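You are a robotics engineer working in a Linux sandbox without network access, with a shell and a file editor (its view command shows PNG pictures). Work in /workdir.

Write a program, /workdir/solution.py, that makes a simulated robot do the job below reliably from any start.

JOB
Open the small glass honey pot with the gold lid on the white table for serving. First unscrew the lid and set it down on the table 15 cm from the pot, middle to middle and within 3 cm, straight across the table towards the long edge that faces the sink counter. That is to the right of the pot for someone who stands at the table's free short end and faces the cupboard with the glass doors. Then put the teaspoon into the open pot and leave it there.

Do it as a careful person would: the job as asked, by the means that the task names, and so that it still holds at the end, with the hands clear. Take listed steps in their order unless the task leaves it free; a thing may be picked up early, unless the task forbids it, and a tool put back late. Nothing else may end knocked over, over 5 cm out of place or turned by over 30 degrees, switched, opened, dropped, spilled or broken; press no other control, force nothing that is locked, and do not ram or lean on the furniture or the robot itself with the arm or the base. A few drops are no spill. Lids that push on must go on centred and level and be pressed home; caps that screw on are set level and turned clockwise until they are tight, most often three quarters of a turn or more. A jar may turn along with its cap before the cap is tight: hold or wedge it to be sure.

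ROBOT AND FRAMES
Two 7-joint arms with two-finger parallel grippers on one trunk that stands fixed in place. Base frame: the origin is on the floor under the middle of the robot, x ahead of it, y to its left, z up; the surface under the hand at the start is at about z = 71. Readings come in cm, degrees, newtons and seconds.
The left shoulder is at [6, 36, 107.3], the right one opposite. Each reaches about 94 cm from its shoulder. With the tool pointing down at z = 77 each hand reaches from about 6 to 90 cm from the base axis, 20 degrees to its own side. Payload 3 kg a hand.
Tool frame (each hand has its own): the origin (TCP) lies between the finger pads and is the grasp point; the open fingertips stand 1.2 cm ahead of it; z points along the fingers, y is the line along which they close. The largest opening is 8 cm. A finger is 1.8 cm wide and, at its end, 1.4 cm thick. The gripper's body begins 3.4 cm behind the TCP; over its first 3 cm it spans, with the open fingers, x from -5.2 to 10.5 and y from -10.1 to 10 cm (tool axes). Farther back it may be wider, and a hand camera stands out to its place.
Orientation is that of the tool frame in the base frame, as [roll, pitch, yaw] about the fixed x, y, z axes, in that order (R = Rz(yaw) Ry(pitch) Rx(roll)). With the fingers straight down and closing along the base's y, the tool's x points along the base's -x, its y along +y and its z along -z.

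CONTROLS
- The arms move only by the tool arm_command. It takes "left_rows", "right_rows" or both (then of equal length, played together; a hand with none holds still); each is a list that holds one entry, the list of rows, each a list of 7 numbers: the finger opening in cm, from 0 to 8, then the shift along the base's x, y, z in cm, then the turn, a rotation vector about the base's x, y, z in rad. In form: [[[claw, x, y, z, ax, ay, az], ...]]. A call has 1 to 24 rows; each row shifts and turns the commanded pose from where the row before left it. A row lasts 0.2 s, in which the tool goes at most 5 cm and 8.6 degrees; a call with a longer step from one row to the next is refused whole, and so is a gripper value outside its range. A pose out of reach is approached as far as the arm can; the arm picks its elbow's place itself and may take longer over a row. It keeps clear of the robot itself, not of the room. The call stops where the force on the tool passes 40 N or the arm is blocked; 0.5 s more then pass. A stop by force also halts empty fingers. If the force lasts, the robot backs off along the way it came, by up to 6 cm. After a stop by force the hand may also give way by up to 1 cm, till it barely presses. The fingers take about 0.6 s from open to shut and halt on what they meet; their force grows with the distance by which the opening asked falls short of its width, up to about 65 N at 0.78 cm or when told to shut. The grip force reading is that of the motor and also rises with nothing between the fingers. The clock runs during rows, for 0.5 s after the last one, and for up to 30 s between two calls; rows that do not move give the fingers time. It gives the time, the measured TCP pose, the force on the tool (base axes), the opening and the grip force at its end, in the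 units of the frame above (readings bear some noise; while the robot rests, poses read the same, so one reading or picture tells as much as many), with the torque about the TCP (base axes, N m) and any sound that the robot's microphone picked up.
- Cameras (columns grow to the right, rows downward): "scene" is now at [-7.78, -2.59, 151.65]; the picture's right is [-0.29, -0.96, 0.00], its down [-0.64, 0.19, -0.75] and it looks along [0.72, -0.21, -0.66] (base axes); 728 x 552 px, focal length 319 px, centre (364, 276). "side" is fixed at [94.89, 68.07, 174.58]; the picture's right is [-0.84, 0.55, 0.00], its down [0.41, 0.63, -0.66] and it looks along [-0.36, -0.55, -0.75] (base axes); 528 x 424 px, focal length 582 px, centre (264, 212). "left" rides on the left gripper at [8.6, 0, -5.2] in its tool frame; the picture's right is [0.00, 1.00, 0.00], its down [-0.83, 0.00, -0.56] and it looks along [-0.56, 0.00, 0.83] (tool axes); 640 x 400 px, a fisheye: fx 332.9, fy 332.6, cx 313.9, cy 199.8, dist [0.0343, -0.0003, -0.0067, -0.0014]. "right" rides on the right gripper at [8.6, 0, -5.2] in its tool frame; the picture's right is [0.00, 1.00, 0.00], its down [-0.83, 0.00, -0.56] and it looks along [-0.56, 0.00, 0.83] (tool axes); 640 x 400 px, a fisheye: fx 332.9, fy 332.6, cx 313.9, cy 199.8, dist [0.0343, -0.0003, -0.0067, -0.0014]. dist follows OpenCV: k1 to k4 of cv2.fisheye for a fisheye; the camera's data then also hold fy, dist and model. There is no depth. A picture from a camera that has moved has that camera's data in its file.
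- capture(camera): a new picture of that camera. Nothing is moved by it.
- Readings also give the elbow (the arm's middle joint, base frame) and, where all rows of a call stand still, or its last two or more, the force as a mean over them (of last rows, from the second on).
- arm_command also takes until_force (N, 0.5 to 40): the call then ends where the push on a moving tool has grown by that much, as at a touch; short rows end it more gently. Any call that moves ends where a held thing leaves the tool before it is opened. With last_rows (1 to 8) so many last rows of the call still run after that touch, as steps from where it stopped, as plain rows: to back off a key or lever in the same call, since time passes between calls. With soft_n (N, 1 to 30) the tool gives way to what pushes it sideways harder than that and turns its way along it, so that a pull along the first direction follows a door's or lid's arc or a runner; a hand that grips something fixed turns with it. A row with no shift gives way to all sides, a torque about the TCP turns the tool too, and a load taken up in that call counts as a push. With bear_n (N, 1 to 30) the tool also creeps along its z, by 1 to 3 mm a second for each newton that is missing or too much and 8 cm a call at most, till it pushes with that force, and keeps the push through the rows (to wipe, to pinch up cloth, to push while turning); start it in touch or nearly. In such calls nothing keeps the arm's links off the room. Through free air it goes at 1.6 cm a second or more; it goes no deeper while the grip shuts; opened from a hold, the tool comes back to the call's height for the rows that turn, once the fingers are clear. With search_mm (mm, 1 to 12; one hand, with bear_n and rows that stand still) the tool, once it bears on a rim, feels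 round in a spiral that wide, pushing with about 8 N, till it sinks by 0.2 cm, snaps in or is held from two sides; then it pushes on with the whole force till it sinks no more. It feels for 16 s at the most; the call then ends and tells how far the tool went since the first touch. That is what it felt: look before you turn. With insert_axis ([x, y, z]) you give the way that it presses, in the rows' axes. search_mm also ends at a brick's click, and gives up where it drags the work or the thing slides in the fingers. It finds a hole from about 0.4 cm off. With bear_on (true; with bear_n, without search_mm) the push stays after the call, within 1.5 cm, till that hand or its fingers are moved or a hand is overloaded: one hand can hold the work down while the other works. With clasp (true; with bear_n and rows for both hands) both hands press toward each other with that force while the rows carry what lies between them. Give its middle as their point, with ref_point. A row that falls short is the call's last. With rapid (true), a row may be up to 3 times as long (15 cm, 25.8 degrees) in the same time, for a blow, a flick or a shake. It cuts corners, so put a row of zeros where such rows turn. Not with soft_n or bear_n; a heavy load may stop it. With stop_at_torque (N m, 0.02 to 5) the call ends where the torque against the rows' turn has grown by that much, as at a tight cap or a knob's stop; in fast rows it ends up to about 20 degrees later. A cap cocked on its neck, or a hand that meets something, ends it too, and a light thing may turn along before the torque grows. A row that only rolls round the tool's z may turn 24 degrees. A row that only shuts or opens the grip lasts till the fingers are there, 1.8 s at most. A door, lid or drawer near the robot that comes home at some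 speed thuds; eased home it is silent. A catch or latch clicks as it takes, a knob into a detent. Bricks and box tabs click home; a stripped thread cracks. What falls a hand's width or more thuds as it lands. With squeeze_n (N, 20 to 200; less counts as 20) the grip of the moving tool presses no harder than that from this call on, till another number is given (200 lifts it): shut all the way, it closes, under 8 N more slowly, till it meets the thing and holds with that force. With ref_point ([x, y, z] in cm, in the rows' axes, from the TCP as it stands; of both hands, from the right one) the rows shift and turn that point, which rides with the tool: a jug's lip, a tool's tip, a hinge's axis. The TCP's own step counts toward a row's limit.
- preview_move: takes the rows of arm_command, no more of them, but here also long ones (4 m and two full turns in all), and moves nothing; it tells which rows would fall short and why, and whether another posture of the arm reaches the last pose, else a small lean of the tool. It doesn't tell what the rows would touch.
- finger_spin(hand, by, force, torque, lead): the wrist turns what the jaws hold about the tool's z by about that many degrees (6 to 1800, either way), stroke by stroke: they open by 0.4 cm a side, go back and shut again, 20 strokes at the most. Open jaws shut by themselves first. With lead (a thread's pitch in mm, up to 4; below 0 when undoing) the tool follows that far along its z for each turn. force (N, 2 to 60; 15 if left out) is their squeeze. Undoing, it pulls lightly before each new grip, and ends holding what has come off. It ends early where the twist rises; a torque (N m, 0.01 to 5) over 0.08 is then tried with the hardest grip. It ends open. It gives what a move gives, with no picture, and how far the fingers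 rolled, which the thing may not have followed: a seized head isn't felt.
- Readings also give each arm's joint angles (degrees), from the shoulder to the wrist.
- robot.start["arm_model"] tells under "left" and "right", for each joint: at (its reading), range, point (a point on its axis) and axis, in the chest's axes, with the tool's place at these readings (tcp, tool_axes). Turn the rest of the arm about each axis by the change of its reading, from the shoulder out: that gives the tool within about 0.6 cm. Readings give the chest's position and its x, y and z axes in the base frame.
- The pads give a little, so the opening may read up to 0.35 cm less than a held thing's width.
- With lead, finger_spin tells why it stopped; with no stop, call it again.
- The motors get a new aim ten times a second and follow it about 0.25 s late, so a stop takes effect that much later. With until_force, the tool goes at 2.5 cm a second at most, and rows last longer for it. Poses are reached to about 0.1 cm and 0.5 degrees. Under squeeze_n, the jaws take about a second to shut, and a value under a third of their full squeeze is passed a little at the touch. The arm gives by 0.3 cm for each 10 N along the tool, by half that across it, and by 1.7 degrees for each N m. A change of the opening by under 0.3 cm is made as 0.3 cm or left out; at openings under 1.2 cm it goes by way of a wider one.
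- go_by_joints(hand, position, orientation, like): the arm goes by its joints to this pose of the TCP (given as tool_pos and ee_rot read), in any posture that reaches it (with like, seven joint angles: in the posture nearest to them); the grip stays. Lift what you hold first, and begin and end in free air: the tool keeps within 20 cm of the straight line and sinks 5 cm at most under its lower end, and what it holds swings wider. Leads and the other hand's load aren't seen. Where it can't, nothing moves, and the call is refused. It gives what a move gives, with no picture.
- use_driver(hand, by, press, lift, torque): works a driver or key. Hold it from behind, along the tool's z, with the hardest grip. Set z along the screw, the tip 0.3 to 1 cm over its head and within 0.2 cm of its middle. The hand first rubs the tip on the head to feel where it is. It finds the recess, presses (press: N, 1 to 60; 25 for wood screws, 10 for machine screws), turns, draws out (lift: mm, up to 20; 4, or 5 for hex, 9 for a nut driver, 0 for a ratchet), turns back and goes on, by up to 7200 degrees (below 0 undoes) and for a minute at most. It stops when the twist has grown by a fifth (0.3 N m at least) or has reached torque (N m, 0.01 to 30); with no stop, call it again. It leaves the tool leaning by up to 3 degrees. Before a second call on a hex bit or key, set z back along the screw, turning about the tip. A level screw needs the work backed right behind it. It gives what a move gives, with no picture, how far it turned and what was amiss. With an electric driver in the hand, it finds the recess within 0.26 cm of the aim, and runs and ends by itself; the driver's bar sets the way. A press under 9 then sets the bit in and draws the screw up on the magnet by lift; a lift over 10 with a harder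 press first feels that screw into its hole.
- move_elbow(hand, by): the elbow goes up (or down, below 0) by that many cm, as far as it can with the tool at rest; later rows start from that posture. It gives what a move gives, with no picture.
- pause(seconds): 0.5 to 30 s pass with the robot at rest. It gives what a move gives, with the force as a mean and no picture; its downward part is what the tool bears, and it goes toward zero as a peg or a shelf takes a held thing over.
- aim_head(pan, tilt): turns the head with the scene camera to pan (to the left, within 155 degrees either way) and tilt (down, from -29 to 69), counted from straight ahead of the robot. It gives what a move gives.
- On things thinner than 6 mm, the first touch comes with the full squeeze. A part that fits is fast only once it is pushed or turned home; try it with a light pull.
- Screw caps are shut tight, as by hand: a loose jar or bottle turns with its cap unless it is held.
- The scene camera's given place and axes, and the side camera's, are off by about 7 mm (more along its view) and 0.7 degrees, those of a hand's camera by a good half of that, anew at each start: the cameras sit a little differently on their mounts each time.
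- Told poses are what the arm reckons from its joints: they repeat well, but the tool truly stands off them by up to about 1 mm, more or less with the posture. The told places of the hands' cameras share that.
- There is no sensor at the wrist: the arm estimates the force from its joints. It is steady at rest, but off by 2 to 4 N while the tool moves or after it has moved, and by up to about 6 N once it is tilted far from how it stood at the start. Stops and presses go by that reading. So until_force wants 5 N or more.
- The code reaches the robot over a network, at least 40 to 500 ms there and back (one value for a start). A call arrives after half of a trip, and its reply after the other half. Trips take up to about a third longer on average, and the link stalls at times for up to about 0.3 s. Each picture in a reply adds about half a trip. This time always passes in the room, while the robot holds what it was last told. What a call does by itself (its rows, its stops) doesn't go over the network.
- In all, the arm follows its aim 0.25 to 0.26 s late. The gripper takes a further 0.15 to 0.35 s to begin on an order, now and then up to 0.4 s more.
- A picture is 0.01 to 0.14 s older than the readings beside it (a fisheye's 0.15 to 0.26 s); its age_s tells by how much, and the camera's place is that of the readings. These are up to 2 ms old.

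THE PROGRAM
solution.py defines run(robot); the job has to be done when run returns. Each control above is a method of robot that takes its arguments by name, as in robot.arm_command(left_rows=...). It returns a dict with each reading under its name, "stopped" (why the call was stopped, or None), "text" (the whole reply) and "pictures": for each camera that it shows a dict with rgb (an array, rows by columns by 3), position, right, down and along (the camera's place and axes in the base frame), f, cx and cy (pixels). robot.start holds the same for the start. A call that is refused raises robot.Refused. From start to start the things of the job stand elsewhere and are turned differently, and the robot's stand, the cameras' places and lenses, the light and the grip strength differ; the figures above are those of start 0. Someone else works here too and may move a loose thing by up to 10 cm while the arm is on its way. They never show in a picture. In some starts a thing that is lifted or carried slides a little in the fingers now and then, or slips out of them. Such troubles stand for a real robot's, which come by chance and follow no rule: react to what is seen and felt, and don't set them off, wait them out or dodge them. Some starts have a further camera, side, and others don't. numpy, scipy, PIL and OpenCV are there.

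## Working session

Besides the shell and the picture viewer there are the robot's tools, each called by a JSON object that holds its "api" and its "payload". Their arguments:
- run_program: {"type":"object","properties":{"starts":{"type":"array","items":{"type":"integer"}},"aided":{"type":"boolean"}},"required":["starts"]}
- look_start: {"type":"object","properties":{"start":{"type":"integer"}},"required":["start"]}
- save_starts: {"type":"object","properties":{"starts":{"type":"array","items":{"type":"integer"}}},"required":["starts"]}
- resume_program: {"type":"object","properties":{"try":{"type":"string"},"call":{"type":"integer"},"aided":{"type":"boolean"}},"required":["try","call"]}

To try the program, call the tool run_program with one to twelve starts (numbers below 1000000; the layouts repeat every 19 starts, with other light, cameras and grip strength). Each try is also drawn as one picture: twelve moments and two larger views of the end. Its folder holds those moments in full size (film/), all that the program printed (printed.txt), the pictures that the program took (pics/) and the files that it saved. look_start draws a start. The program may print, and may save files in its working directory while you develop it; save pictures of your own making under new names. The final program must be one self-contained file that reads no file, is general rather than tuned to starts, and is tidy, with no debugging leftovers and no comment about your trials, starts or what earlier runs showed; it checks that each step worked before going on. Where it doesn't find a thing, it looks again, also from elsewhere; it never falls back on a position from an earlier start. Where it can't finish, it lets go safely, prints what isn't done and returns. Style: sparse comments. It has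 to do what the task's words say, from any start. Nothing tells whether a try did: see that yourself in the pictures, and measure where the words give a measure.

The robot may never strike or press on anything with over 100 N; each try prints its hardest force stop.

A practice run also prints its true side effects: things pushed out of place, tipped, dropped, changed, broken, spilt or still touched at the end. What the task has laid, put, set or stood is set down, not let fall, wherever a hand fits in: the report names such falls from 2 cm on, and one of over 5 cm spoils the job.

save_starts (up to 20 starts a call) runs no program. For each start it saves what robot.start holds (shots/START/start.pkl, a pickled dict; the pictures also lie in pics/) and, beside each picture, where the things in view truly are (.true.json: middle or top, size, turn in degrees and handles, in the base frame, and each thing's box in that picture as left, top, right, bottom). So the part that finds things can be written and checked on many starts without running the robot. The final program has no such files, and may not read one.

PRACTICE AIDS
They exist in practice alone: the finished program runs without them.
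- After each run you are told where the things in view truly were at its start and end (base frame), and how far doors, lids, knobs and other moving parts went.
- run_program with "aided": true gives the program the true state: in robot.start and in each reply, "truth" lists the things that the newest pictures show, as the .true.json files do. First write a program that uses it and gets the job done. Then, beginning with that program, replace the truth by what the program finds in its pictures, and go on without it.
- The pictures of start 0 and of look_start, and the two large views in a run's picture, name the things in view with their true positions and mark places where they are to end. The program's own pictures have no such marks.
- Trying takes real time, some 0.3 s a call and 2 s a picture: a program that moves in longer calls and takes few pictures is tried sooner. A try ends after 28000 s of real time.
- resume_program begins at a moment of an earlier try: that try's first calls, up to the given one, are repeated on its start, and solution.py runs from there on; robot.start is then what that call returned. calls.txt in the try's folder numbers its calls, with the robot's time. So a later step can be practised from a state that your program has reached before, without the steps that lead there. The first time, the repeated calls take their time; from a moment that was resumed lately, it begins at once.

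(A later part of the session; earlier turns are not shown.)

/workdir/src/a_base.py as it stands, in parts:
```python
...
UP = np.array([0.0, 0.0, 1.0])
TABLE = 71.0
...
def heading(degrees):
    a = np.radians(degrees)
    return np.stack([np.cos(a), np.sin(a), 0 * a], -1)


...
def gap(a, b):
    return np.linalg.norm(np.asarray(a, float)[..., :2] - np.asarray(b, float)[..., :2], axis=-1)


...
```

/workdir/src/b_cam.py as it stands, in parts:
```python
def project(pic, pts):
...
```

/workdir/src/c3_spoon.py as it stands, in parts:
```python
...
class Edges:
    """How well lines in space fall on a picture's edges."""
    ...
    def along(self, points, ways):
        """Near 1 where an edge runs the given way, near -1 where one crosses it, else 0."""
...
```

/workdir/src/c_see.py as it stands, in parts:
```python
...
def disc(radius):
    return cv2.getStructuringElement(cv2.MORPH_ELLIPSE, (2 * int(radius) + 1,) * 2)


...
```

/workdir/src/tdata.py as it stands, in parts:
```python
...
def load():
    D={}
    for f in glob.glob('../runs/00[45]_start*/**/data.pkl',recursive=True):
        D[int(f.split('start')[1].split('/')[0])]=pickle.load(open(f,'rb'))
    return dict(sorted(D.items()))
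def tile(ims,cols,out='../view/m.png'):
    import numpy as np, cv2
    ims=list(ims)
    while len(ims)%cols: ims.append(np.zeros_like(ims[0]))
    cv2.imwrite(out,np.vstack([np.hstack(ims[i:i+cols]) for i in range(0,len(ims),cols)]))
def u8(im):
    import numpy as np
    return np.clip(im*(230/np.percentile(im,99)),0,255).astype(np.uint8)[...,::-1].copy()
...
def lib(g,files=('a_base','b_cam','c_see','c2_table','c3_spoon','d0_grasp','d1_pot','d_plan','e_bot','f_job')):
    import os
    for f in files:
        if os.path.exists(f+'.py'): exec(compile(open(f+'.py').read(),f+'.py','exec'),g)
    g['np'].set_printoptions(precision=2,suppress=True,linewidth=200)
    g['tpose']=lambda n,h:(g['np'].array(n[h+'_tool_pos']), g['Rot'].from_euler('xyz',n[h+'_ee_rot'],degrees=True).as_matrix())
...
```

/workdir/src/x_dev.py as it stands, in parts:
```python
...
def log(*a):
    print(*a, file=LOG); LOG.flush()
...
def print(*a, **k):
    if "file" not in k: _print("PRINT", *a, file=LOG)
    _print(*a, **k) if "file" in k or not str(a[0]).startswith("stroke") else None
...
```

```bash
cd /workdir/runs; cat > ../src/lg.sh <<'E'
#!/bin/bash
# lg.sh run pattern before after
grep -v '^spoons_in' /workdir/runs/$1/log.txt | grep -m${5:-1} -B$3 -A$4 "$2" | sed 's/np.float64//g; s/array//g; s/  */ /g; s/stopped in row//; s/the force on the tool changed.*/touch/' | cut -c1-250
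E
chmod +x ../src/lg.sh; ../src/lg.sh 013_start2 'held thing left' 10 32; echo ======; ../src/lg.sh 013_start9 'held thing left' 14 40
```

```text
 148 241s arm_c right n1 [ 69.19 0.1 100.91 -60.16 35. ] w 2.58 F [-2. 0. -0.6] q [ 44. 40. -9. 73. -30. 75. -73.]
 149 243s arm_c right n7 [ 69.2 0.07 81.65 -60.2 35.1 ] w 2.58 F [-1.8 0.2 -0.3] q [ 43. 55. -9. 75. -32. 60. -63.]
 150 243s captu right
spoon_near (0.1s) -> ((([ 71.44, -3.01, -60. ]), (0.8430842050327639)), ([ 71.1, -3. , 71.7, -60. , 0. ]))
 151 244s arm_c right n3 [ 69.68 0.12 75.49 -59.66 35.1 ] w 2.58 F [-1.9 0.3 -0.3] q [ 42. 63. -9. 69. -32. 58. -62.]
 152 244s captu right
spoon_near (0.1s) -> ((([ 71.34, -3.01, -60. ]), (0.7590476269842134)), ([ 71.1, -3. , 71.7, -60. , 0. ]))
 153 245s arm_c right n1 [ 69.61 0.05 73.75 -60.09 34.8 ] w 2.58 F [-1.5 -0.6 0.4] q [ 42. 65. -9. 68. -32. 57. -61.]
 154 248s arm_c right n16 [ 69.56 0.08 72.5 -60.1 34.8 ] w 2.58 F [-3.1 -0.2 -0.8] q [ 42. 67. -8. 67. -32. 57. -61.] STOP  14 (right hand): touch
 155 249s arm_c right n1 [ 69.57 0.08 72.52 -60.1 34.7 ] w 0.65 F [-2.5 0. -0.4] q [ 42. 67. -8. 67. -32. 57. -61.]
 156 251s arm_c right n3 [ 69.57 0.05 76.42 -60.02 35.2 ] w 0.0 F [-1.4 -0.4 -0.4] q [ 42. 62. -8. 70. -33. 58. -62.] STOP  3 (right hand): the held thing left the tool; the commanded pose is now the measured one
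PRINT Looking again:  3 (right hand): the held thing left the tool; the commanded pose is now the measured one
 157 252s arm_c right n1 [ 69.59 0.06 76.45 -59.96 35.2 ] w 1.8 F [-1.5 -0.1 -0.1] q [ 42. 62. -8. 70. -33. 58. -62.]
 158 252s arm_c right n2 [ 69.58 0.02 78.4 -59.96 35.2 ] w 1.8 F [-2.1 0. -1.9] q [ 42. 59. -8. 72. -33. 59. -63.]
 159 254s arm_c right n6 [ 69.51 0.05 101.01 -59.91 35. ] w 1.8 F [-1.6 1.1 -0.9] q [ 43. 40. -7. 72. -31. 75. -73.]
 160 257s go_by right n [ 40.05 -43.98 105.94 -180.1 -0.2 ] w 1.8 F [-1.1 0.2 0.1] q [ -6. -36. -7. 154. -4. 61. -9.]
 161 260s go_by left n [ 50.75 -0.47 101.02 150.1 15.6 ] w 7.95 F [0.2 0.6 0.4] q [ 37. 17. 2. 102. 2. 76. 8.]
begin (0.0s) -> left cost 0.8 15 [[50.8, -0.5, 96.7, 150.0, 15.5]]
 163 261s arm_c left n2 [ 50.8 -0.5 96.69 150.1 15.6 ] w 7.95 F [ 1.3 -0.1 -0.2] q [ 37. 20. 2. 105. 2. 71. 8.]
 164 261s captu left
lid_in (0.0s) -> (([41.81, -6.7 , 71.68]), ([ 42. , -6.5, 71.7, 174. , 0. ]))
pot_near (0.0s) -> ((([52.7, 4. ]), 1.0), ([ 52.7, 4. , 75.8, -135. , 0. ]))
spoon_in_pot (0.0s) -> (0.0, ([ 71.1, -2.6, 71.7, -61. , 5. ]))
 165 263s arm_c left n2 [ 50.9 -0.58 98.68 150.1 15.6 ] w 7.95 F [0.3 0. 0. ] q [ 37. 19. 2. 103. 2. 73. 8.]
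 166 264s arm_c left n2 [ 50.72 -0.47 100.98 150.1 15.5 ] w 7.95 F [ 1.4 -0.1 -0.2] q [ 37. 17. 2. 102. 2. 76. 8.]
 167 266s go_by left n [ 39.98 43.97 105.96 180. -0.2 ] w 7.95 F [ 1.7 -0.5 -0.9] q [ -6. -36. -7. 154. -5. 61. -9.]
 168 270s go_by right n [ 72.36 -4.62 100.99 120.25 15.3 ] w 1.8 F [-0.8 0.5 0.5] q [19. 39. 4. 71. 13. 73. 78.]
begin (0.0s) -> right cost 0.9 12 [[72.3, -4.7, 90.7, 120.0, 15.5]]
 170 271s arm_c right n1 [ 72.38 -4.64 100.94 120.15 15.5 ] w 8.0 F [-0.1 -0.5 1.4] q [19. 40. 4. 70. 14. 73. 78.]
 171 272s arm_c right n3 [ 72.25 -4.63 90.73 119.75 15.3 ] w 8.0 F [-1.3 -0.2 1.3] q [19. 44. 4. 77. 14. 62. 75.]
 172 272s captu right
spoon_near (0.1s) -> ((([ 71.19, -2.33, -61. ]), (0.8122785704957899)), ([ 71.1, -2.6, 71.7, -61. , 5. ]))
spoon_near (0.1s) -> ((([ 70.57, -0.83, 107. ]), (0.31353994938688795)), ([ 71.1, -2.6, 71.7, -61. , 5. ]))
spoon_near (0.1s) -> ((([ 69.48, -24.93, 94. ]), (0.3166702246200834)), ([ 71.1, -2.6, 71.7, -61. , 5. ]))
spoon_near (0.1s) -> ((([ 90.47, -12.27, 142. ]), (0.32848287257338443)), ([ 71.1, -2.6, 71.7, -61. , 5. ]))
 173 276s arm_c right n2 [ 72.23 -4.63 92.72 119.77 15.2 ] w 8.0 F [-1.3 -0.8 -0.2] q [19. 43. 4. 76. 14. 63. 76.]
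 174 277s arm_c right n4 [ 72.28 -4.61 100.95 119.68 15.5 ] w 8.0 F [-1. 0.5 0.1] q [19. 39. 4. 71. 14. 73. 78.]
 175 281s go_by right n [ 69.52 0.85 100.96 299. 35.1 ] w 8.0 F [-2.2 -0.2 -2.1] q [ 43. 42. -7. 69. -31. 77. -72.]
begin (0.0s) -> right cost 1.5 0 [[69.5, 0.8, 81.5, -61.0, 35.0], [69.5, 0.8, 72.5, -61.0, 35.0], [69.5, 0.8, 76.5, -61.0, 35.0], [55.7, -7.4, 91.0, -61.0, -10.0], [53.0, 3.5, 93.6, -61.0, -55.0], [53.0, 3.5, 82.0, -61.0, -55.0]]
 177 283s arm_c right n1 [ 69.55 0.8 101. -60.94 35.1 ] w 2.61 F [-2.1 -0.7 -2.1] q [ 43. 42. -7. 69. -31. 77. -72.]
 178 284s arm_c right n7 [ 69.47 0.8 81.46 -61.04 35.2 ] w 2.61 F [-1.4 0. 0.5] q [ 43. 57. -9. 71. -31. 62. -63.]
 179 284s captu right
spoon_near (0.1s) -> ((([ 71.39, -2.63, -61. ]), (0.7803506782282245)), ([ 71.1, -2.6, 71.7, -61. , 5. ]))
======
 91 167s arm_c left n2 [81.75 9.84 92.66 60.1 15.6 ] w 8.02 F [ 1. -1.8 -1.2] q [ 24. 60. -3. 48. -13. 71. -93.]
 92 169s arm_c left n4 [ 73.4 8.75 101.13 60.05 15.6 ] w 8.02 F [ 0.1 -0.7 -0.8] q [ 27. 35. -2. 78. -16. 66. -88.]
 93 172s go_by left n [ 73. 12.17 100.98 -26.88 35.2 ] w 8.02 F [-1. 1.8 0.6] q [ -22. 28. 42. 111. -38. 15. -162.]
begin (0.0s) -> left cost 3.1 0 [[79.4, 13.1, 81.5, -27.0, 35.0], [79.4, 13.1, 72.5, -27.0, 35.0], [79.4, 13.1, 76.5, -27.0, 35.0], [71.4, 10.5, 91.0, 33.0, -10.0], [74.5, -11.1, 93.6, 93.0, -55.0], [74.5, -11.1, 82.0, 93.0, -55.0]]
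 95 173s arm_c left n1 [ 72.97 12.06 101.01 -26.94 35.1 ] w 2.55 F [-1.2 1.7 0.6] q [ -22. 28. 42. 111. -38. 15. -162.]
 96 176s arm_c left n7 [ 79.35 13.12 81.52 -27.14 34.9 ] w 2.55 F [-1.2 0. 1.5] q [ -6. 56. 22. 91. -50. 5. -157.]
 97 176s captu left
spoon_near (0.1s) -> ((([ 82.62, 11.43, -28. ]), (0.7424208705582517)), ([ 82.5, 11.4, 71.7, -28. , 0. ]))
 98 178s arm_c left n3 [ 79.48 13.14 75.38 -28.07 35. ] w 2.55 F [-2.3 1.5 0. ] q [ -4. 64. 19. 85. -52. 2. -156.]
 99 178s captu left
spoon_near (0.1s) -> ((([ 82.62, 11.43, -28. ]), (0.6607174545411194)), ([ 82.5, 11.4, 71.7, -28. , 0. ]))
 100 180s arm_c left n1 [ 79.47 13.05 73.88 -28.07 34.9 ] w 2.55 F [-1.3 0.6 0.9] q [ -3. 66. 18. 83. -52. 1. -156.]
 101 184s arm_c left n17 [ 79.5 13.1 72.53 -28.01 35.2 ] w 2.55 F [-2.2 0.9 0.2] q [ -2. 68. 16. 81. -53. -0. -155.] STOP  15 (left hand): touch
 102 185s arm_c left n1 [ 79.5 13.09 72.52 -28.11 35.2 ] w 0.65 F [-2.4 1. 0. ] q [ -2. 68. 16. 81. -53. -0. -155.]
 103 186s arm_c left n3 [ 79.46 13.03 76.51 -28. 35. ] w 0.0 F [-1.4 0.6 -0.2] q [ -4. 62. 20. 86. -53. 2. -156.] STOP  3 (left hand): the held thing left the tool; the commanded pose is now the measured one
PRINT Looking again:  3 (left hand): the held thing left the tool; the commanded pose is now the measured one
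 104 188s arm_c left n1 [ 79.47 13.06 76.5 -28. 35. ] w 1.79 F [-1.3 0.6 -0.2] q [ -4. 62. 20. 86. -53. 2. -156.]
 105 189s arm_c left n2 [ 79.45 13.04 78.54 -28. 35. ] w 1.79 F [-1.6 0.3 -0.3] q [ -6. 60. 21. 88. -52. 4. -156.]
 106 191s arm_c left n7 [ 73.02 12.08 100.96 -27.94 35.1 ] w 1.79 F [-1.3 1.8 -1.4] q [ -25. 30. 45. 111. -41. 16. -162.]
 107 196s go_by left n [ 39.96 44.03 105.96 -180.1 -0.3 ] w 1.79 F [-1.2 -0.2 -0.8] q [ -6. -36. -7. 154. -4. 61. -10.]
 108 199s go_by right n [ 72.59 -14.32 100.97 209.85 15.6 ] w 8.02 F [-1. -1.6 -1.1] q [ 18. 43. 2. 61. -4. 91. -10.]
begin (0.0s) -> right cost 0.8 21 [[72.6, -14.3, 96.7, 210.0, 15.5]]
 110 201s arm_c right n2 [ 72.6 -14.26 96.78 210.07 15.4 ] w 8.02 F [-0.7 -1.2 0.4] q [ 18. 44. 2. 65. -4. 86. -10.]
 111 201s captu right
lid_in (0.0s) -> (([ 63.87, -22.4 , 71.68]), ([ 63.9, -22.5, 71.7, 165. , 0. ]))
pot_near (0.0s) -> ((([ 74.5, -11.7]), 1.0), ([ 74.5, -11.7, 75.8, -135. , 0. ]))
spoon_in_pot (0.0s) -> (0.0, ([ 81.8, 11.7, 71.7, -27. , 5. ]))
 112 203s arm_c right n2 [ 72.6 -14.31 98.74 210.07 15.3 ] w 8.02 F [-0.3 -0.3 -0.7] q [ 18. 44. 2. 64. -4. 88. -10.]
 113 204s arm_c right n2 [ 72.56 -14.32 100.97 210.17 15.4 ] w 8.02 F [ 1.3 0.4 -0.6] q [ 18. 43. 2. 61. -4. 91. -10.]
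 114 208s go_by right n [ 39.96 -44.04 106.02 180.2 -0.2 ] w 8.02 F [ 0.2 -0.6 -0.3] q [ -6. -36. -7. 154. -4. 61. -10.]
 115 211s go_by left n [ 73.45 9.51 100.94 30. 15.6 ] w 1.79 F [-2. -0.2 -1. ] q [ 26. 30. -3. 89. -14. 53. -119.]
begin (0.0s) -> left cost 1.4 3 [[81.0, 10.5, 90.7, 30.0, 15.5]]
 117 213s arm_c left n1 [ 73.44 9.54 100.99 30.05 15.6 ] w 8.02 F [-1.8 -0.1 -1. ] q [ 26. 29. -3. 89. -14. 53. -119.]
 118 215s arm_c left n4 [80.9 10.5 90.75 30. 15.3 ] w 8.02 F [-1.5 -0.2 -1. ] q [ 22. 50. -2. 69. -13. 52. -122.]
 119 215s captu left
spoon_near (0.1s) -> ((([ 81.91, 11.85, -26. ]), (0.6274774288247223)), ([ 81.8, 11.7, 71.7, -27. , 5. ]))
spoon_near (0.1s) -> ((([ 81.86, 11.85, -26. ]), (0.6472268105208291)), ([ 81.8, 11.7, 71.7, -27. , 5. ]))
spoon_near (0.1s) -> ((([61.17, 16.72, 12. ]), (0.31871373579935797)), ([ 81.8, 11.7, 71.7, -27. , 5. ]))
spoon_near (0.1s) -> ((([ 82.97, 11.79, 168. ]), (0.29448256913880483)), ([ 81.8, 11.7, 71.7, -27. , 5. ]))
 120 218s arm_c left n2 [80.88 10.5 92.7 30. 15.4 ] w 8.02 F [-1.6 0.4 -0.9] q [ 22. 48. -2. 69. -13. 53. -122.]
 121 220s arm_c left n4 [ 73.37 9.47 101.03 30.07 15.5 ] w 8.02 F [-2.2 -0.3 0. ] q [ 25. 30. -2. 89. -15. 53. -118.]
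 122 222s go_by left n [ 72.97 12.38 101.01 -25.78 35.1 ] w 8.02 F [-1.4 1.7 0. ] q [ -22. 28. 41. 112. -38. 15. -161.]
begin (0.0s) -> left cost 3.3 0 [[78.7, 13.4, 81.5, -26.0, 35.0], [78.7, 13.4, 72.5, -26.0, 35.0], [78.7, 13.4, 76.5, -26.0, 35.0], [65.6, 1.1, 91.0, 26.5, -10.0], [74.6, -11.1, 93.6, 79.0, -55.0], [74.6, -11.1, 82.0, 79.0, -55.0]]
 124 224s arm_c left n1 [ 72.98 12.38 100.99 -25.74 35.1 ] w 2.58 F [-1.2 1.7 0. ] q [ -22. 28. 41. 112. -38. 15. -161.]
 125 226s arm_c left n7 [ 78.68 13.51 81.5 -26.3 34.9 ] w 2.58 F [-1.8 1.5 -0.3] q [ -6. 54. 21. 93. -51. 4. -154.]
 126 226s captu left
spoon_near (0.1s) -> ((([ 81.96, 11.75, -27. ]), (0.7336855207245757)), ([ 81.8, 11.7, 71.7, -27. , 5. ]))
 127 228s arm_c left n3 [ 78.76 13.3 75.6 -26.84 35. ] w 2.58 F [-1.5 0.7 1.2] q [ -2. 62. 16. 87. -53. -0. -152.]
 128 228s captu left
spoon_near (0.1s) -> ((([ 81.96, 11.75, -27. ]), (0.6683570122323523)), ([ 81.8, 11.7, 71.7, -27. , 5. ]))
 129 230s arm_c left n1 [ 78.78 13.35 73.77 -27.34 35. ] w 2.58 F [-0.8 -0.6 1. ] q [ -2. 64. 15. 85. -54. -1. -152.]
 130 234s arm_c left n16 [ 78.76 13.45 72.54 -26.92 35.1 ] w 2.58 F [-0.7 0.2 0.9] q [ -1. 66. 14. 83. -54. -2. -152.] STOP  14 (left hand): touch
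 131 235s arm_c left n1 [ 78.77 13.45 72.57 -26.97 35.1 ] w 0.65 F [0.3 0. 1.2] q [ -1. 66. 15. 83. -54. -2. -152.]
 132 237s arm_c left n3 [ 78.77 13.36 76.36 -26.87 35. ] w 0.65 F [-1.7 1.7 0.1] q [ -3. 61. 17. 88. -54. 1. -152.]
 133 239s arm_c left n10 [ 65.65 1.12 91.05 26.15 -10.1 ] w 0.61 F [-0.7 -0.8 -0.1] q [ 5. 42. 30. 86. -13. 63. -118.]
```

View /workdir/runs/013_start9/film.png

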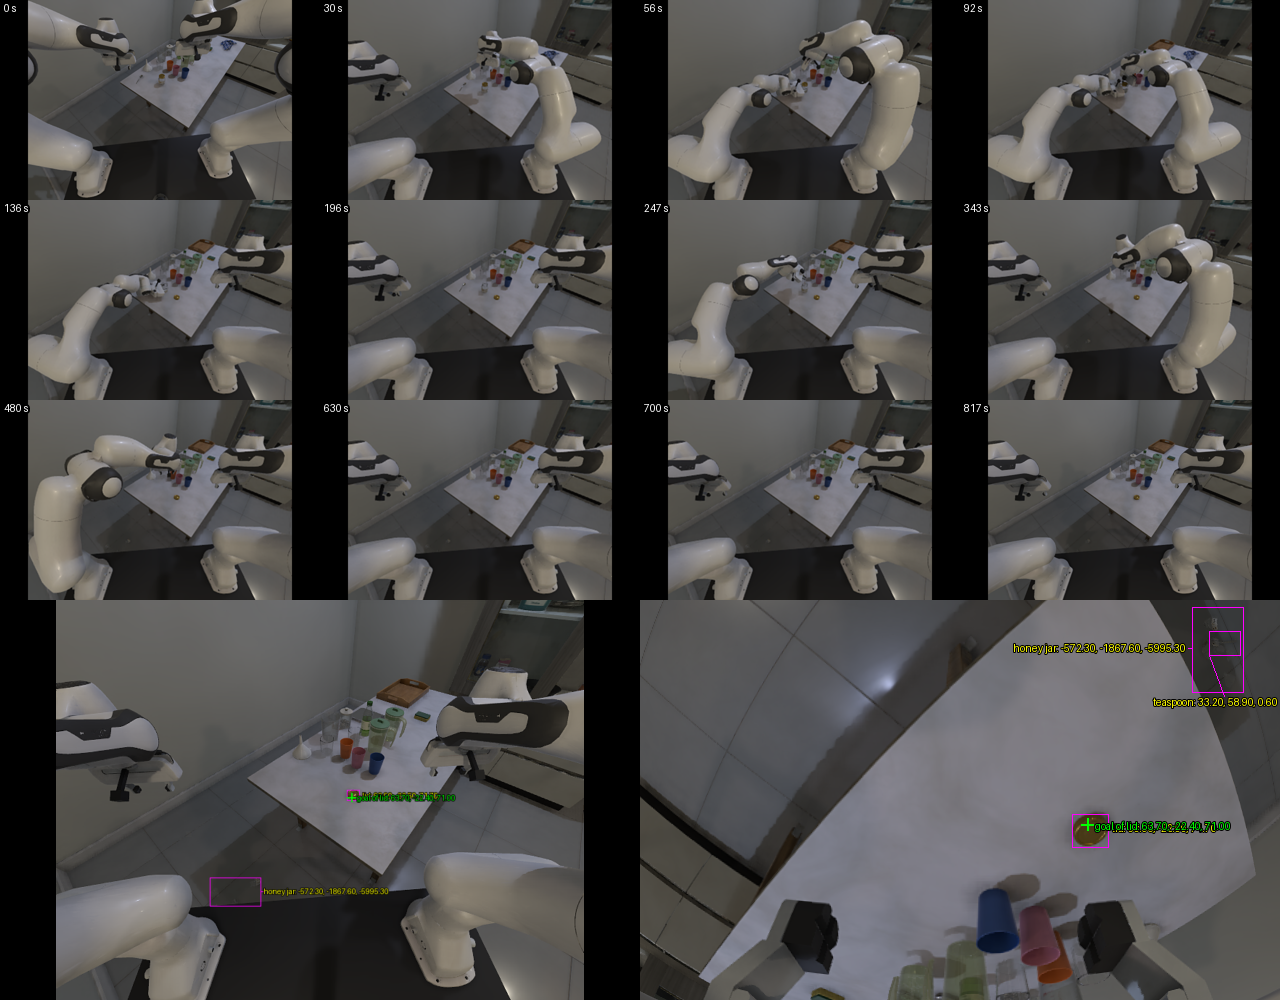

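```bash
cd /workdir/runs; ../src/lg.sh 013_start9 '^    133 ' 0 22; echo =====; ../src/lg.sh 013_start2 '^    183 ' 0 26; echo ====; ../src/lg.sh 013_start4 'STOP.*40\|STOP.*passed\|STOP.*block' 5 5; grep STOP 013_start4/log.txt | cut -c1-330
```

```text
 133 239s arm_c left n10 [ 65.65 1.12 91.05 26.15 -10.1 ] w 0.61 F [-0.7 -0.8 -0.1] q [ 5. 42. 30. 86. -13. 63. -118.]
 134 242s arm_c left n10 [ 74.72 -11.06 93.55 79.12 -54.7 ] w 0.61 F [-0.4 1.4 1.5] q [ 5. 67. 41. 56. 20. 54. -92.]
 135 242s captu left
spoon_held (0.0s) -> (([-0.85, 5.5 ]), 1.0)
 136 244s arm_c left n1 [ 74.6 -11.13 92.41 79.15 -49.8 ] w 0.61 F [-0.3 0.9 1.9] q [ 7. 67. 38. 55. 18. 54. -89.]
 137 246s arm_c left n9 [ 74.59 -11.15 87.96 79.16 -49.8 ] w 0.61 F [0.3 0.3 1.9] q [ 8. 71. 38. 54. 17. 52. -92.]
 138 246s captu left
spoon_held (0.0s) -> (([-0.85, 6.5 ]), 1.0)
pot_near (0.0s) -> ((([ 74.5, -11.7]), 1.0), ([ 74.5, -11.7, 75.8, -135. , 0. ]))
 139 248s arm_c left n1 [ 74.59 -11.11 87.92 78.85 -48.1 ] w 0.61 F [0.4 0.1 2.7] q [ 9. 71. 37. 53. 16. 53. -90.]
 140 251s arm_c left n13 [ 74.61 -11.13 81.84 78.82 -48.6 ] w 0.57 F [0.6 0.7 1.1] q [ 11. 79. 36. 46. 16. 53. -93.]
 141 253s arm_c left n1 [ 74.63 -11.11 81.84 78.82 -48.6 ] w 1.86 F [0.9 0.9 1.3] q [ 11. 79. 36. 46. 16. 53. -93.]
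 142 254s arm_c left n2 [ 74.85 -9.66 83. 78.83 -48.5 ] w 1.86 F [-0.3 1. -1.5] q [ 8. 76. 37. 51. 16. 52. -94.]
 143 256s arm_c left n6 [ 73.49 -9.39 100.99 78.78 -48.4 ] w 1.86 F [-0.1 0.5 -1.5] q [ 3. 56. 40. 63. 18. 57. -85.]
 144 260s go_by left n [ 39.98 44.05 105.94 180.1 -0.2 ] w 1.9 F [-0.8 -0.2 -1.2] q [ -6. -36. -7. 154. -4. 61. -10.]
 145 263s go_by right n [ 72.25 -16.15 100.97 149.9 15.5 ] w 8.02 F [-0.2 -0.2 0.7] q [12. 37. 2. 73. 9. 82. 42.]
begin (0.0s) -> right cost 0.8 15 [[72.6, -16.2, 96.7, 150.0, 15.5]]
 147 264s arm_c right n2 [ 72.54 -16.16 96.72 149.87 15.5 ] w 8.02 F [-0.6 0.4 1. ] q [12. 39. 2. 75. 10. 77. 41.]
 148 264s captu right
lid_in (0.0s) -> (([ 63.85, -22.43, 71.68]), ([ 63.9, -22.5, 71.7, 165. , 0. ]))
pot_near (0.0s) -> ((([37.2, 44.1]), 0.0), ([ 37.2, 44.1, 100.5, -37. , 28. ]))
 149 266s arm_c right n2 [ 72.55 -16.16 98.67 149.9 15.5 ] w 8.02 F [ 0.3 -0.2 0.1] q [12. 38. 2. 74. 9. 79. 42.]
 150 268s arm_c right n2 [ 72.26 -16.12 101.1 149.87 15.4 ] w 8.02 F [ 0.6 0. -0.5] q [12. 37. 2. 73. 9. 82. 42.]
=====
 183 290s arm_c right n16 [ 69.61 0.47 72.49 -59.97 35. ] w 2.61 F [-1.6 0. 0.1] q [ 42. 68. -8. 65. -32. 58. -62.] STOP  14 (right hand): touch
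 184 291s arm_c right n1 [ 69.61 0.46 72.5 -59.97 35. ] w 0.65 F [-2.2 -0.5 0.9] q [ 42. 68. -8. 65. -32. 58. -62.]
 185 292s arm_c right n3 [ 69.59 0.42 76.5 -59.97 34.9 ] w 0.65 F [-1.6 0.9 -1.2] q [ 42. 62. -8. 69. -32. 59. -62.]
 186 294s arm_c right n8 [ 55.69 -7.37 90.99 -61.3 -9.9 ] w 0.6 F [ 0.2 0.4 -0.3] q [ 11. 18. 18. 122. 7. 42. -96.]
 187 297s arm_c right n7 [ 52.91 3.46 93.47 -61.03 -55.1 ] w 0.58 F [-1.3 0.2 2.2] q [ -3. 30. 34. 112. 50. 56. -125.]
 188 297s captu right
spoon_held (0.0s) -> (([-1.35, 6. ]), 1.0)
 189 298s arm_c right n2 [ 52.96 3.44 91.99 -60.8 -49. ] w 0.58 F [0. 0.5 2.4] q [ 0. 29. 32. 113. 45. 52. -122.]
 190 302s arm_c right n10 [ 52.98 3.39 87.51 -61.18 -48.9 ] w 0.58 F [ 0.5 -0.3 2. ] q [ 1. 34. 31. 112. 45. 48. -125.]
 191 302s captu right
spoon_held (0.0s) -> (([-1.3, 6. ]), 1.0)
pot_near (0.0s) -> ((([52.7, 4. ]), 1.0), ([ 52.7, 4. , 75.8, -135. , 0. ]))
 192 302s arm_c right n1 [ 53.05 3.57 87.58 -61.18 -48.9 ] w 0.58 F [-0.4 0.8 0.7] q [ 1. 35. 31. 112. 45. 48. -125.]
 193 306s arm_c right n13 [ 53.02 3.44 81.39 -61.18 -48.9 ] w 0.55 F [-1. 0.5 1.5] q [ 2. 42. 30. 110. 44. 44. -129.]
 194 306s arm_c right n1 [ 53.02 3.44 81.36 -61.18 -48.9 ] w 1.73 F [-1. 0.4 1.1] q [ 2. 42. 30. 110. 44. 44. -129.]
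 195 308s arm_c right n2 [ 53.75 2.08 82.58 -61.18 -48.9 ] w 1.73 F [-0.4 0.3 -0.7] q [ 1. 41. 30. 110. 44. 46. -128.]
 196 309s arm_c right n5 [ 53.78 2.11 101.03 -60.92 -49. ] w 1.73 F [-0.3 0.4 -1. ] q [ -4. 20. 34. 111. 44. 62. -116.]
 197 313s go_by right n [ 50.73 1.42 100.96 -149.7 15.1 ] w 1.74 F [-0.9 0.8 -2.4] q [ 38. 18. 2. 101. 2. 76. 8.]
begin (0.0s) -> right cost 0.8 21 [[50.7, 1.4, 96.7, 210.0, 15.5]]
 199 319s arm_c right n1 [ 50.71 1.41 100.92 209.93 15.3 ] w 2.42 F [-0.3 0. -3.5] q [ 38. 18. 2. 101. 2. 76. 9.]
 200 320s arm_c right n2 [ 50.64 1.33 96.64 209.95 15.4 ] w 2.42 F [-0.8 -0.8 -2.6] q [ 37. 21. 2. 104. 2. 71. 8.]
 201 320s captu right
lid_in (0.0s) -> (None, ([ 42. , -6.5, 71.7, 174. , 0. ]))
 202 321s arm_c right n2 [ 50.67 1.37 98.68 209.83 15.6 ] w 2.43 F [-0.7 0.7 -2.2] q [ 37. 20. 2. 103. 2. 73. 9.]
 203 322s arm_c right n2 [ 50.68 1.28 101.06 210.33 15.4 ] w 2.44 F [-0.4 0.7 -1.4] q [ 37. 18. 2. 101. 2. 76. 8.]
 204 323s go_by right n [ 43.66 -6.69 101.01 179.75 15.1 ] w 2.44 F [-2.1 0.5 -2.3] q [ 35. -1. -0. 127. 10. 66. 30.]
begin (0.0s) -> right cost 0.6 18 [[43.7, -6.7, 90.7, 180.0, 15.5]]
====
PRINT stroke 4 pull 0.6
 66 125s arm_c right n3 [ 70.61 -9.46 83.23 -30.3 -24.8 ] w 5.82 F [-0.2 -1.3 -1.3] q [ 18. 54. -0. 69. 19. 75. -140.]
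 67 126s arm_c right n1 [ 70.57 -9.49 84.85 -29.8 -24.8 ] w 5.82 F [ 0.5 -2.4 -0.6] q [ 18. 53. -0. 69. 19. 76. -140.]
 68 129s arm_c right n9 [ 59.89 -19.93 84.04 -90.1 -25.1 ] w 5.82 F [ 0.8 -1.2 -1.2] q [ 16. 24. -3. 125. 48. 35. -118.]
 69 131s arm_c right n6 [ 59.91 -19.79 73.87 -90. -25.1 ] w 5.82 F [ 1.3 -1.9 2. ] q [ 14. 38. 0. 119. 58. 29. -128.]
 70 135s arm_c right n18 [ 59.9 -20.01 72.53 -90.06 -25.1 ] w 5.82 F [ 1.4 -0.2 -0.6] q [ 14. 40. 1. 118. 58. 28. -130.] STOP  14 (right hand): the force on the tool passed its limit at 40 N (the readings are from after th
 71 136s arm_c right n1 [ 59.9 -20.01 72.53 -90.06 -25.1 ] w 7.62 F [ 0.9 -0.9 -0.7] q [ 14. 40. 1. 118. 58. 28. -130.]
 72 137s arm_c right n2 [ 59.89 -19.93 74.58 -90.06 -25.1 ] w 7.62 F [ 2.1 -1.7 0.2] q [ 14. 37. 0. 120. 57. 29. -127.]
 73 140s arm_c right n7 [ 59.88 -20.08 100.91 -90.08 -25. ] w 7.62 F [ 0.2 -2.7 -1.1] q [ 17. 5. -6. 124. 33. 51. -100.]
 74 143s go_by right n [ 40.01 -44.03 106.02 -180.1 -0. ] w 7.62 F [ 1.4 -0.6 0.2] q [ -6. -36. -7. 154. -4. 62. -10.]
 75 144s arm_c left n1 [ 70.42 -9.12 76.55 -60.1 86.3 ] w 8.01 F [-4.9 -3.8 -4.3] q [ 25. 64. 5. 84. 141. 57. 16.]
    70 135s arm_c right n18 [ 59.9  -20.01  72.53 -90.06 -25.1 ] w 5.82 F [ 1.4 -0.2 -0.6] q [  14.   40.    1.  118.   58.   28. -130.] STOP stopped in row 14 (right hand): the force on the tool passed its limit at 40 N (the readings are from after th
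    102 196s arm_c right n15 [ 70.07   6.79  72.57 106.16  34.8 ] w 2.63 F [ 1.2 -3.   2.8] q [32. 70. -6. 62. 53. 53. 69.] STOP stopped in row 12 (right hand): the force on the tool changed by as much as was asked; the commanded pose now 
```

```bash
cd /workdir/src; cat >> tdata.py <<'E'
def shots(pattern='01[2-9]_start*',tag=None):
    import os
    for f in sorted(glob.glob(f'../runs/{pattern}/data.pkl')):
        for d in pickle.load(open(f,'rb')):
            d['run']=f.split('/')[2]
            if tag is None or tag in d['tag']: yield d
def label(d,text=''):
    import cv2
    im=u8(d['pic']['rgb']); cv2.putText(im,f"{d['run']} {d['n']} {text}",(5,15),0,0.5,(0,255,0),1); return im
E
cat > t9.py <<'E'
from tdata import *
lib(globals())
A=[d for d in shots('013_start[1259]','insert')]
tile([label(d) for d in A[:8]],2)
E
python t9.py
```

```text
(no output)
```

View /workdir/view/m.png

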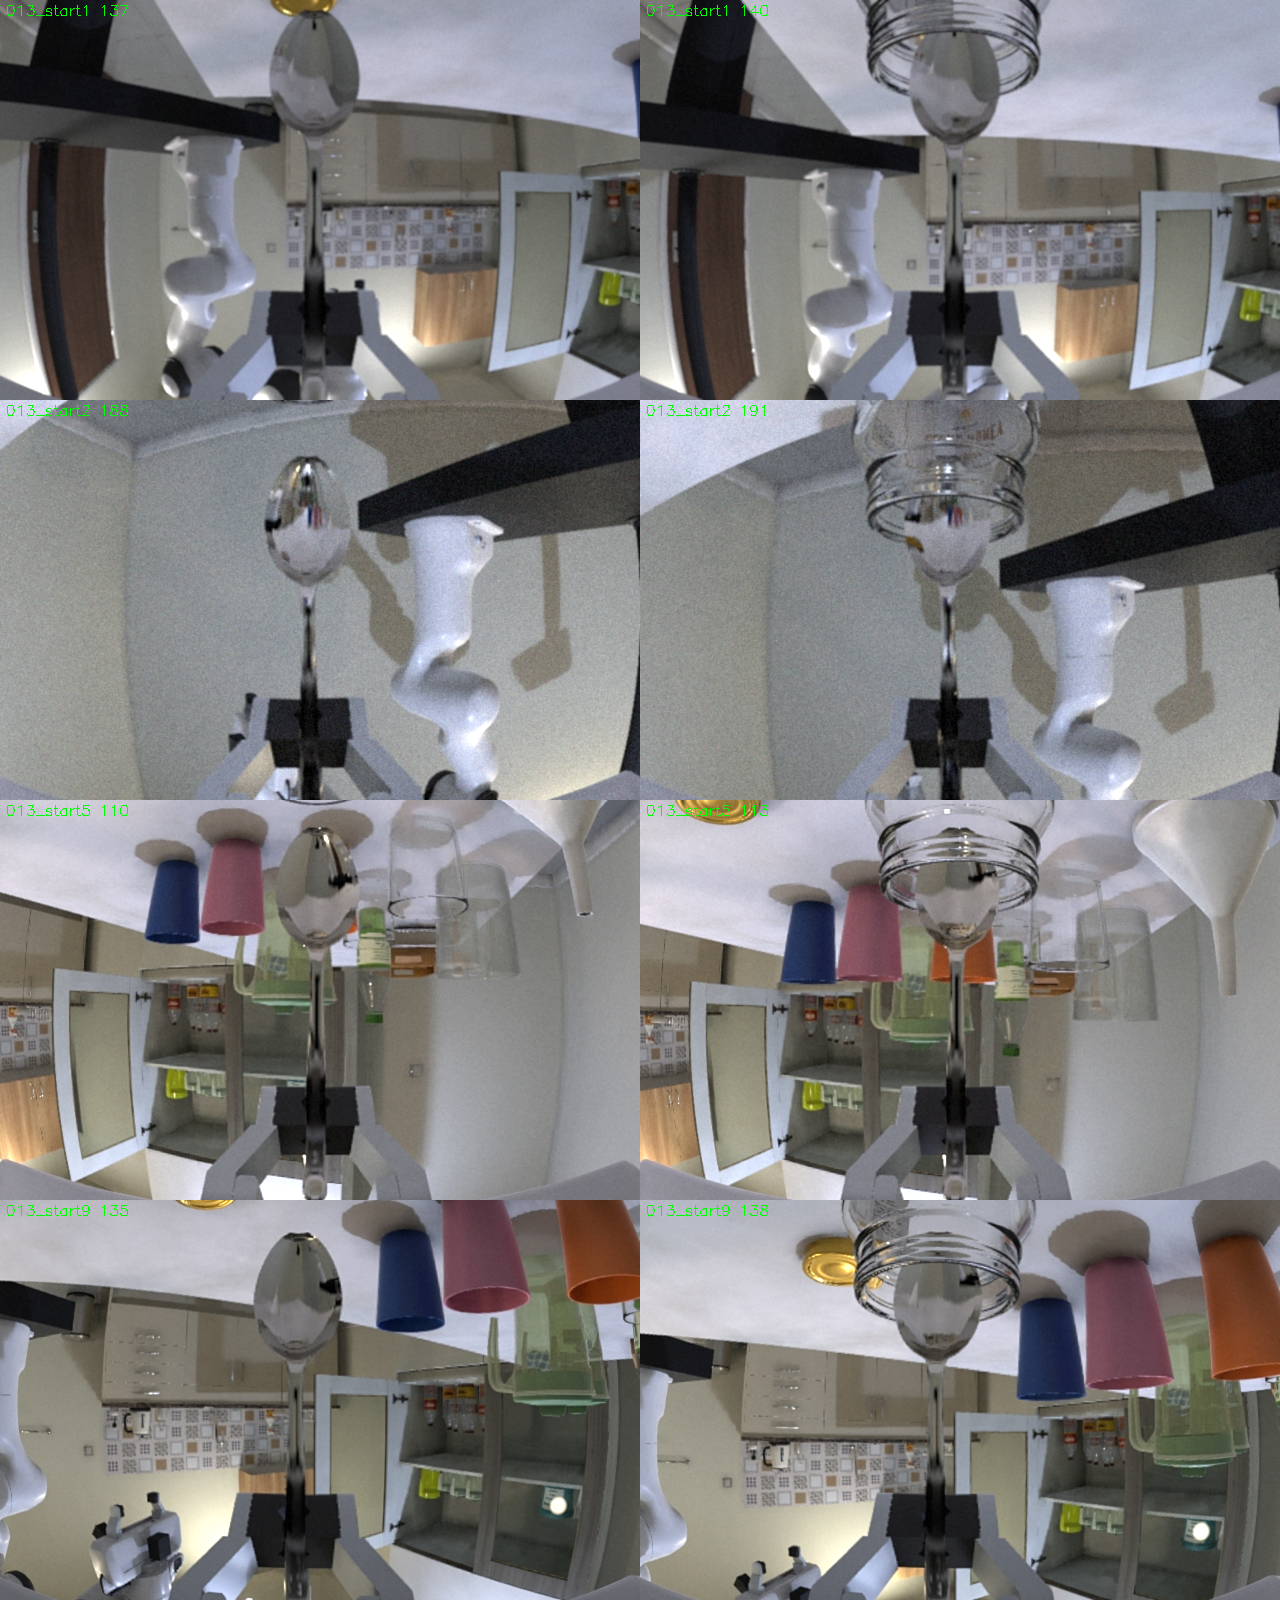

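```bash
cd /workdir/src; cat > t10.py <<'E'
from tdata import *
lib(globals())
t=np.linspace(0,360,72,endpoint=False)
r,z=np.meshgrid(np.arange(2,3.9,.04),np.arange(10.2,-.4,-.04))
out=[]
for tag in ('review','insert'):
    acc=[]
    for d in shots(tag=tag):
        j,l=d['truth']['honey jar'],d['truth']['lid']
        if j[4]>3 or abs(j[2]-75.8)>.3 or gap(j,l)<5: continue
        if tag=='insert' and d['frame'][0][2]>90: continue
        e=Edges(d['pic'])
        pts=np.append(j[:2],TABLE)+r[...,None,None]*heading(t)+z[...,None,None]*UP
        acc.append(e.along(pts,heading(t+90)).mean(-1))
    m=np.mean(acc,0); print(tag,len(acc))
    pk=np.argwhere((m==cv2.dilate(m,disc(4)))&(m>.3))
    for i,k in pk: print('  r %.2f z %.2f s %.2f'%(r[i,k],z[i,k],m[i,k]))
    out.append(cv2.resize(cv2.applyColorMap(np.clip(m*300,0,255).astype(np.uint8),cv2.COLORMAP_JET),None,fx=3,fy=3))
A=[d for d in shots('013_start[134567]','review') if gap(d['truth']['teaspoon'],d['truth']['honey jar'])<3]
ims=[]
for d in A[:6]:
    c=project(d['pic'],d['truth']['honey jar'][:3]).astype(int)
    im=cv2.getRectSubPix(u8(d['pic']['rgb']),(200,199),tuple(map(float,c)))
    ims.append(cv2.resize(im,(400,398),interpolation=cv2.INTER_CUBIC))
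g=np.vstack([np.hstack(ims[:3]),np.hstack(ims[3:6])])
h=np.hstack(out); h=cv2.resize(h,(h.shape[1],g.shape[0]))
cv2.imwrite('../view/m.png',np.hstack([h,g]))
E
python t10.py
```

```text
review 27
  r 2.52 z 9.80 s 0.73
  r 2.76 z 9.32 s 0.71
  r 2.56 z 8.40 s 0.60
  r 2.24 z 8.32 s 0.56
  r 2.44 z 7.88 s 0.59
  r 2.80 z 7.84 s 0.58
  r 2.72 z 7.04 s 0.58
  r 3.52 z 5.72 s 0.60
  r 3.40 z 5.20 s 0.60
  r 3.04 z 3.28 s 0.41
  r 3.56 z 2.32 s 0.31
  r 3.60 z 2.04 s 0.31
  r 2.80 z 1.60 s 0.34
insert 10
  r 2.60 z 9.40 s 0.38
```

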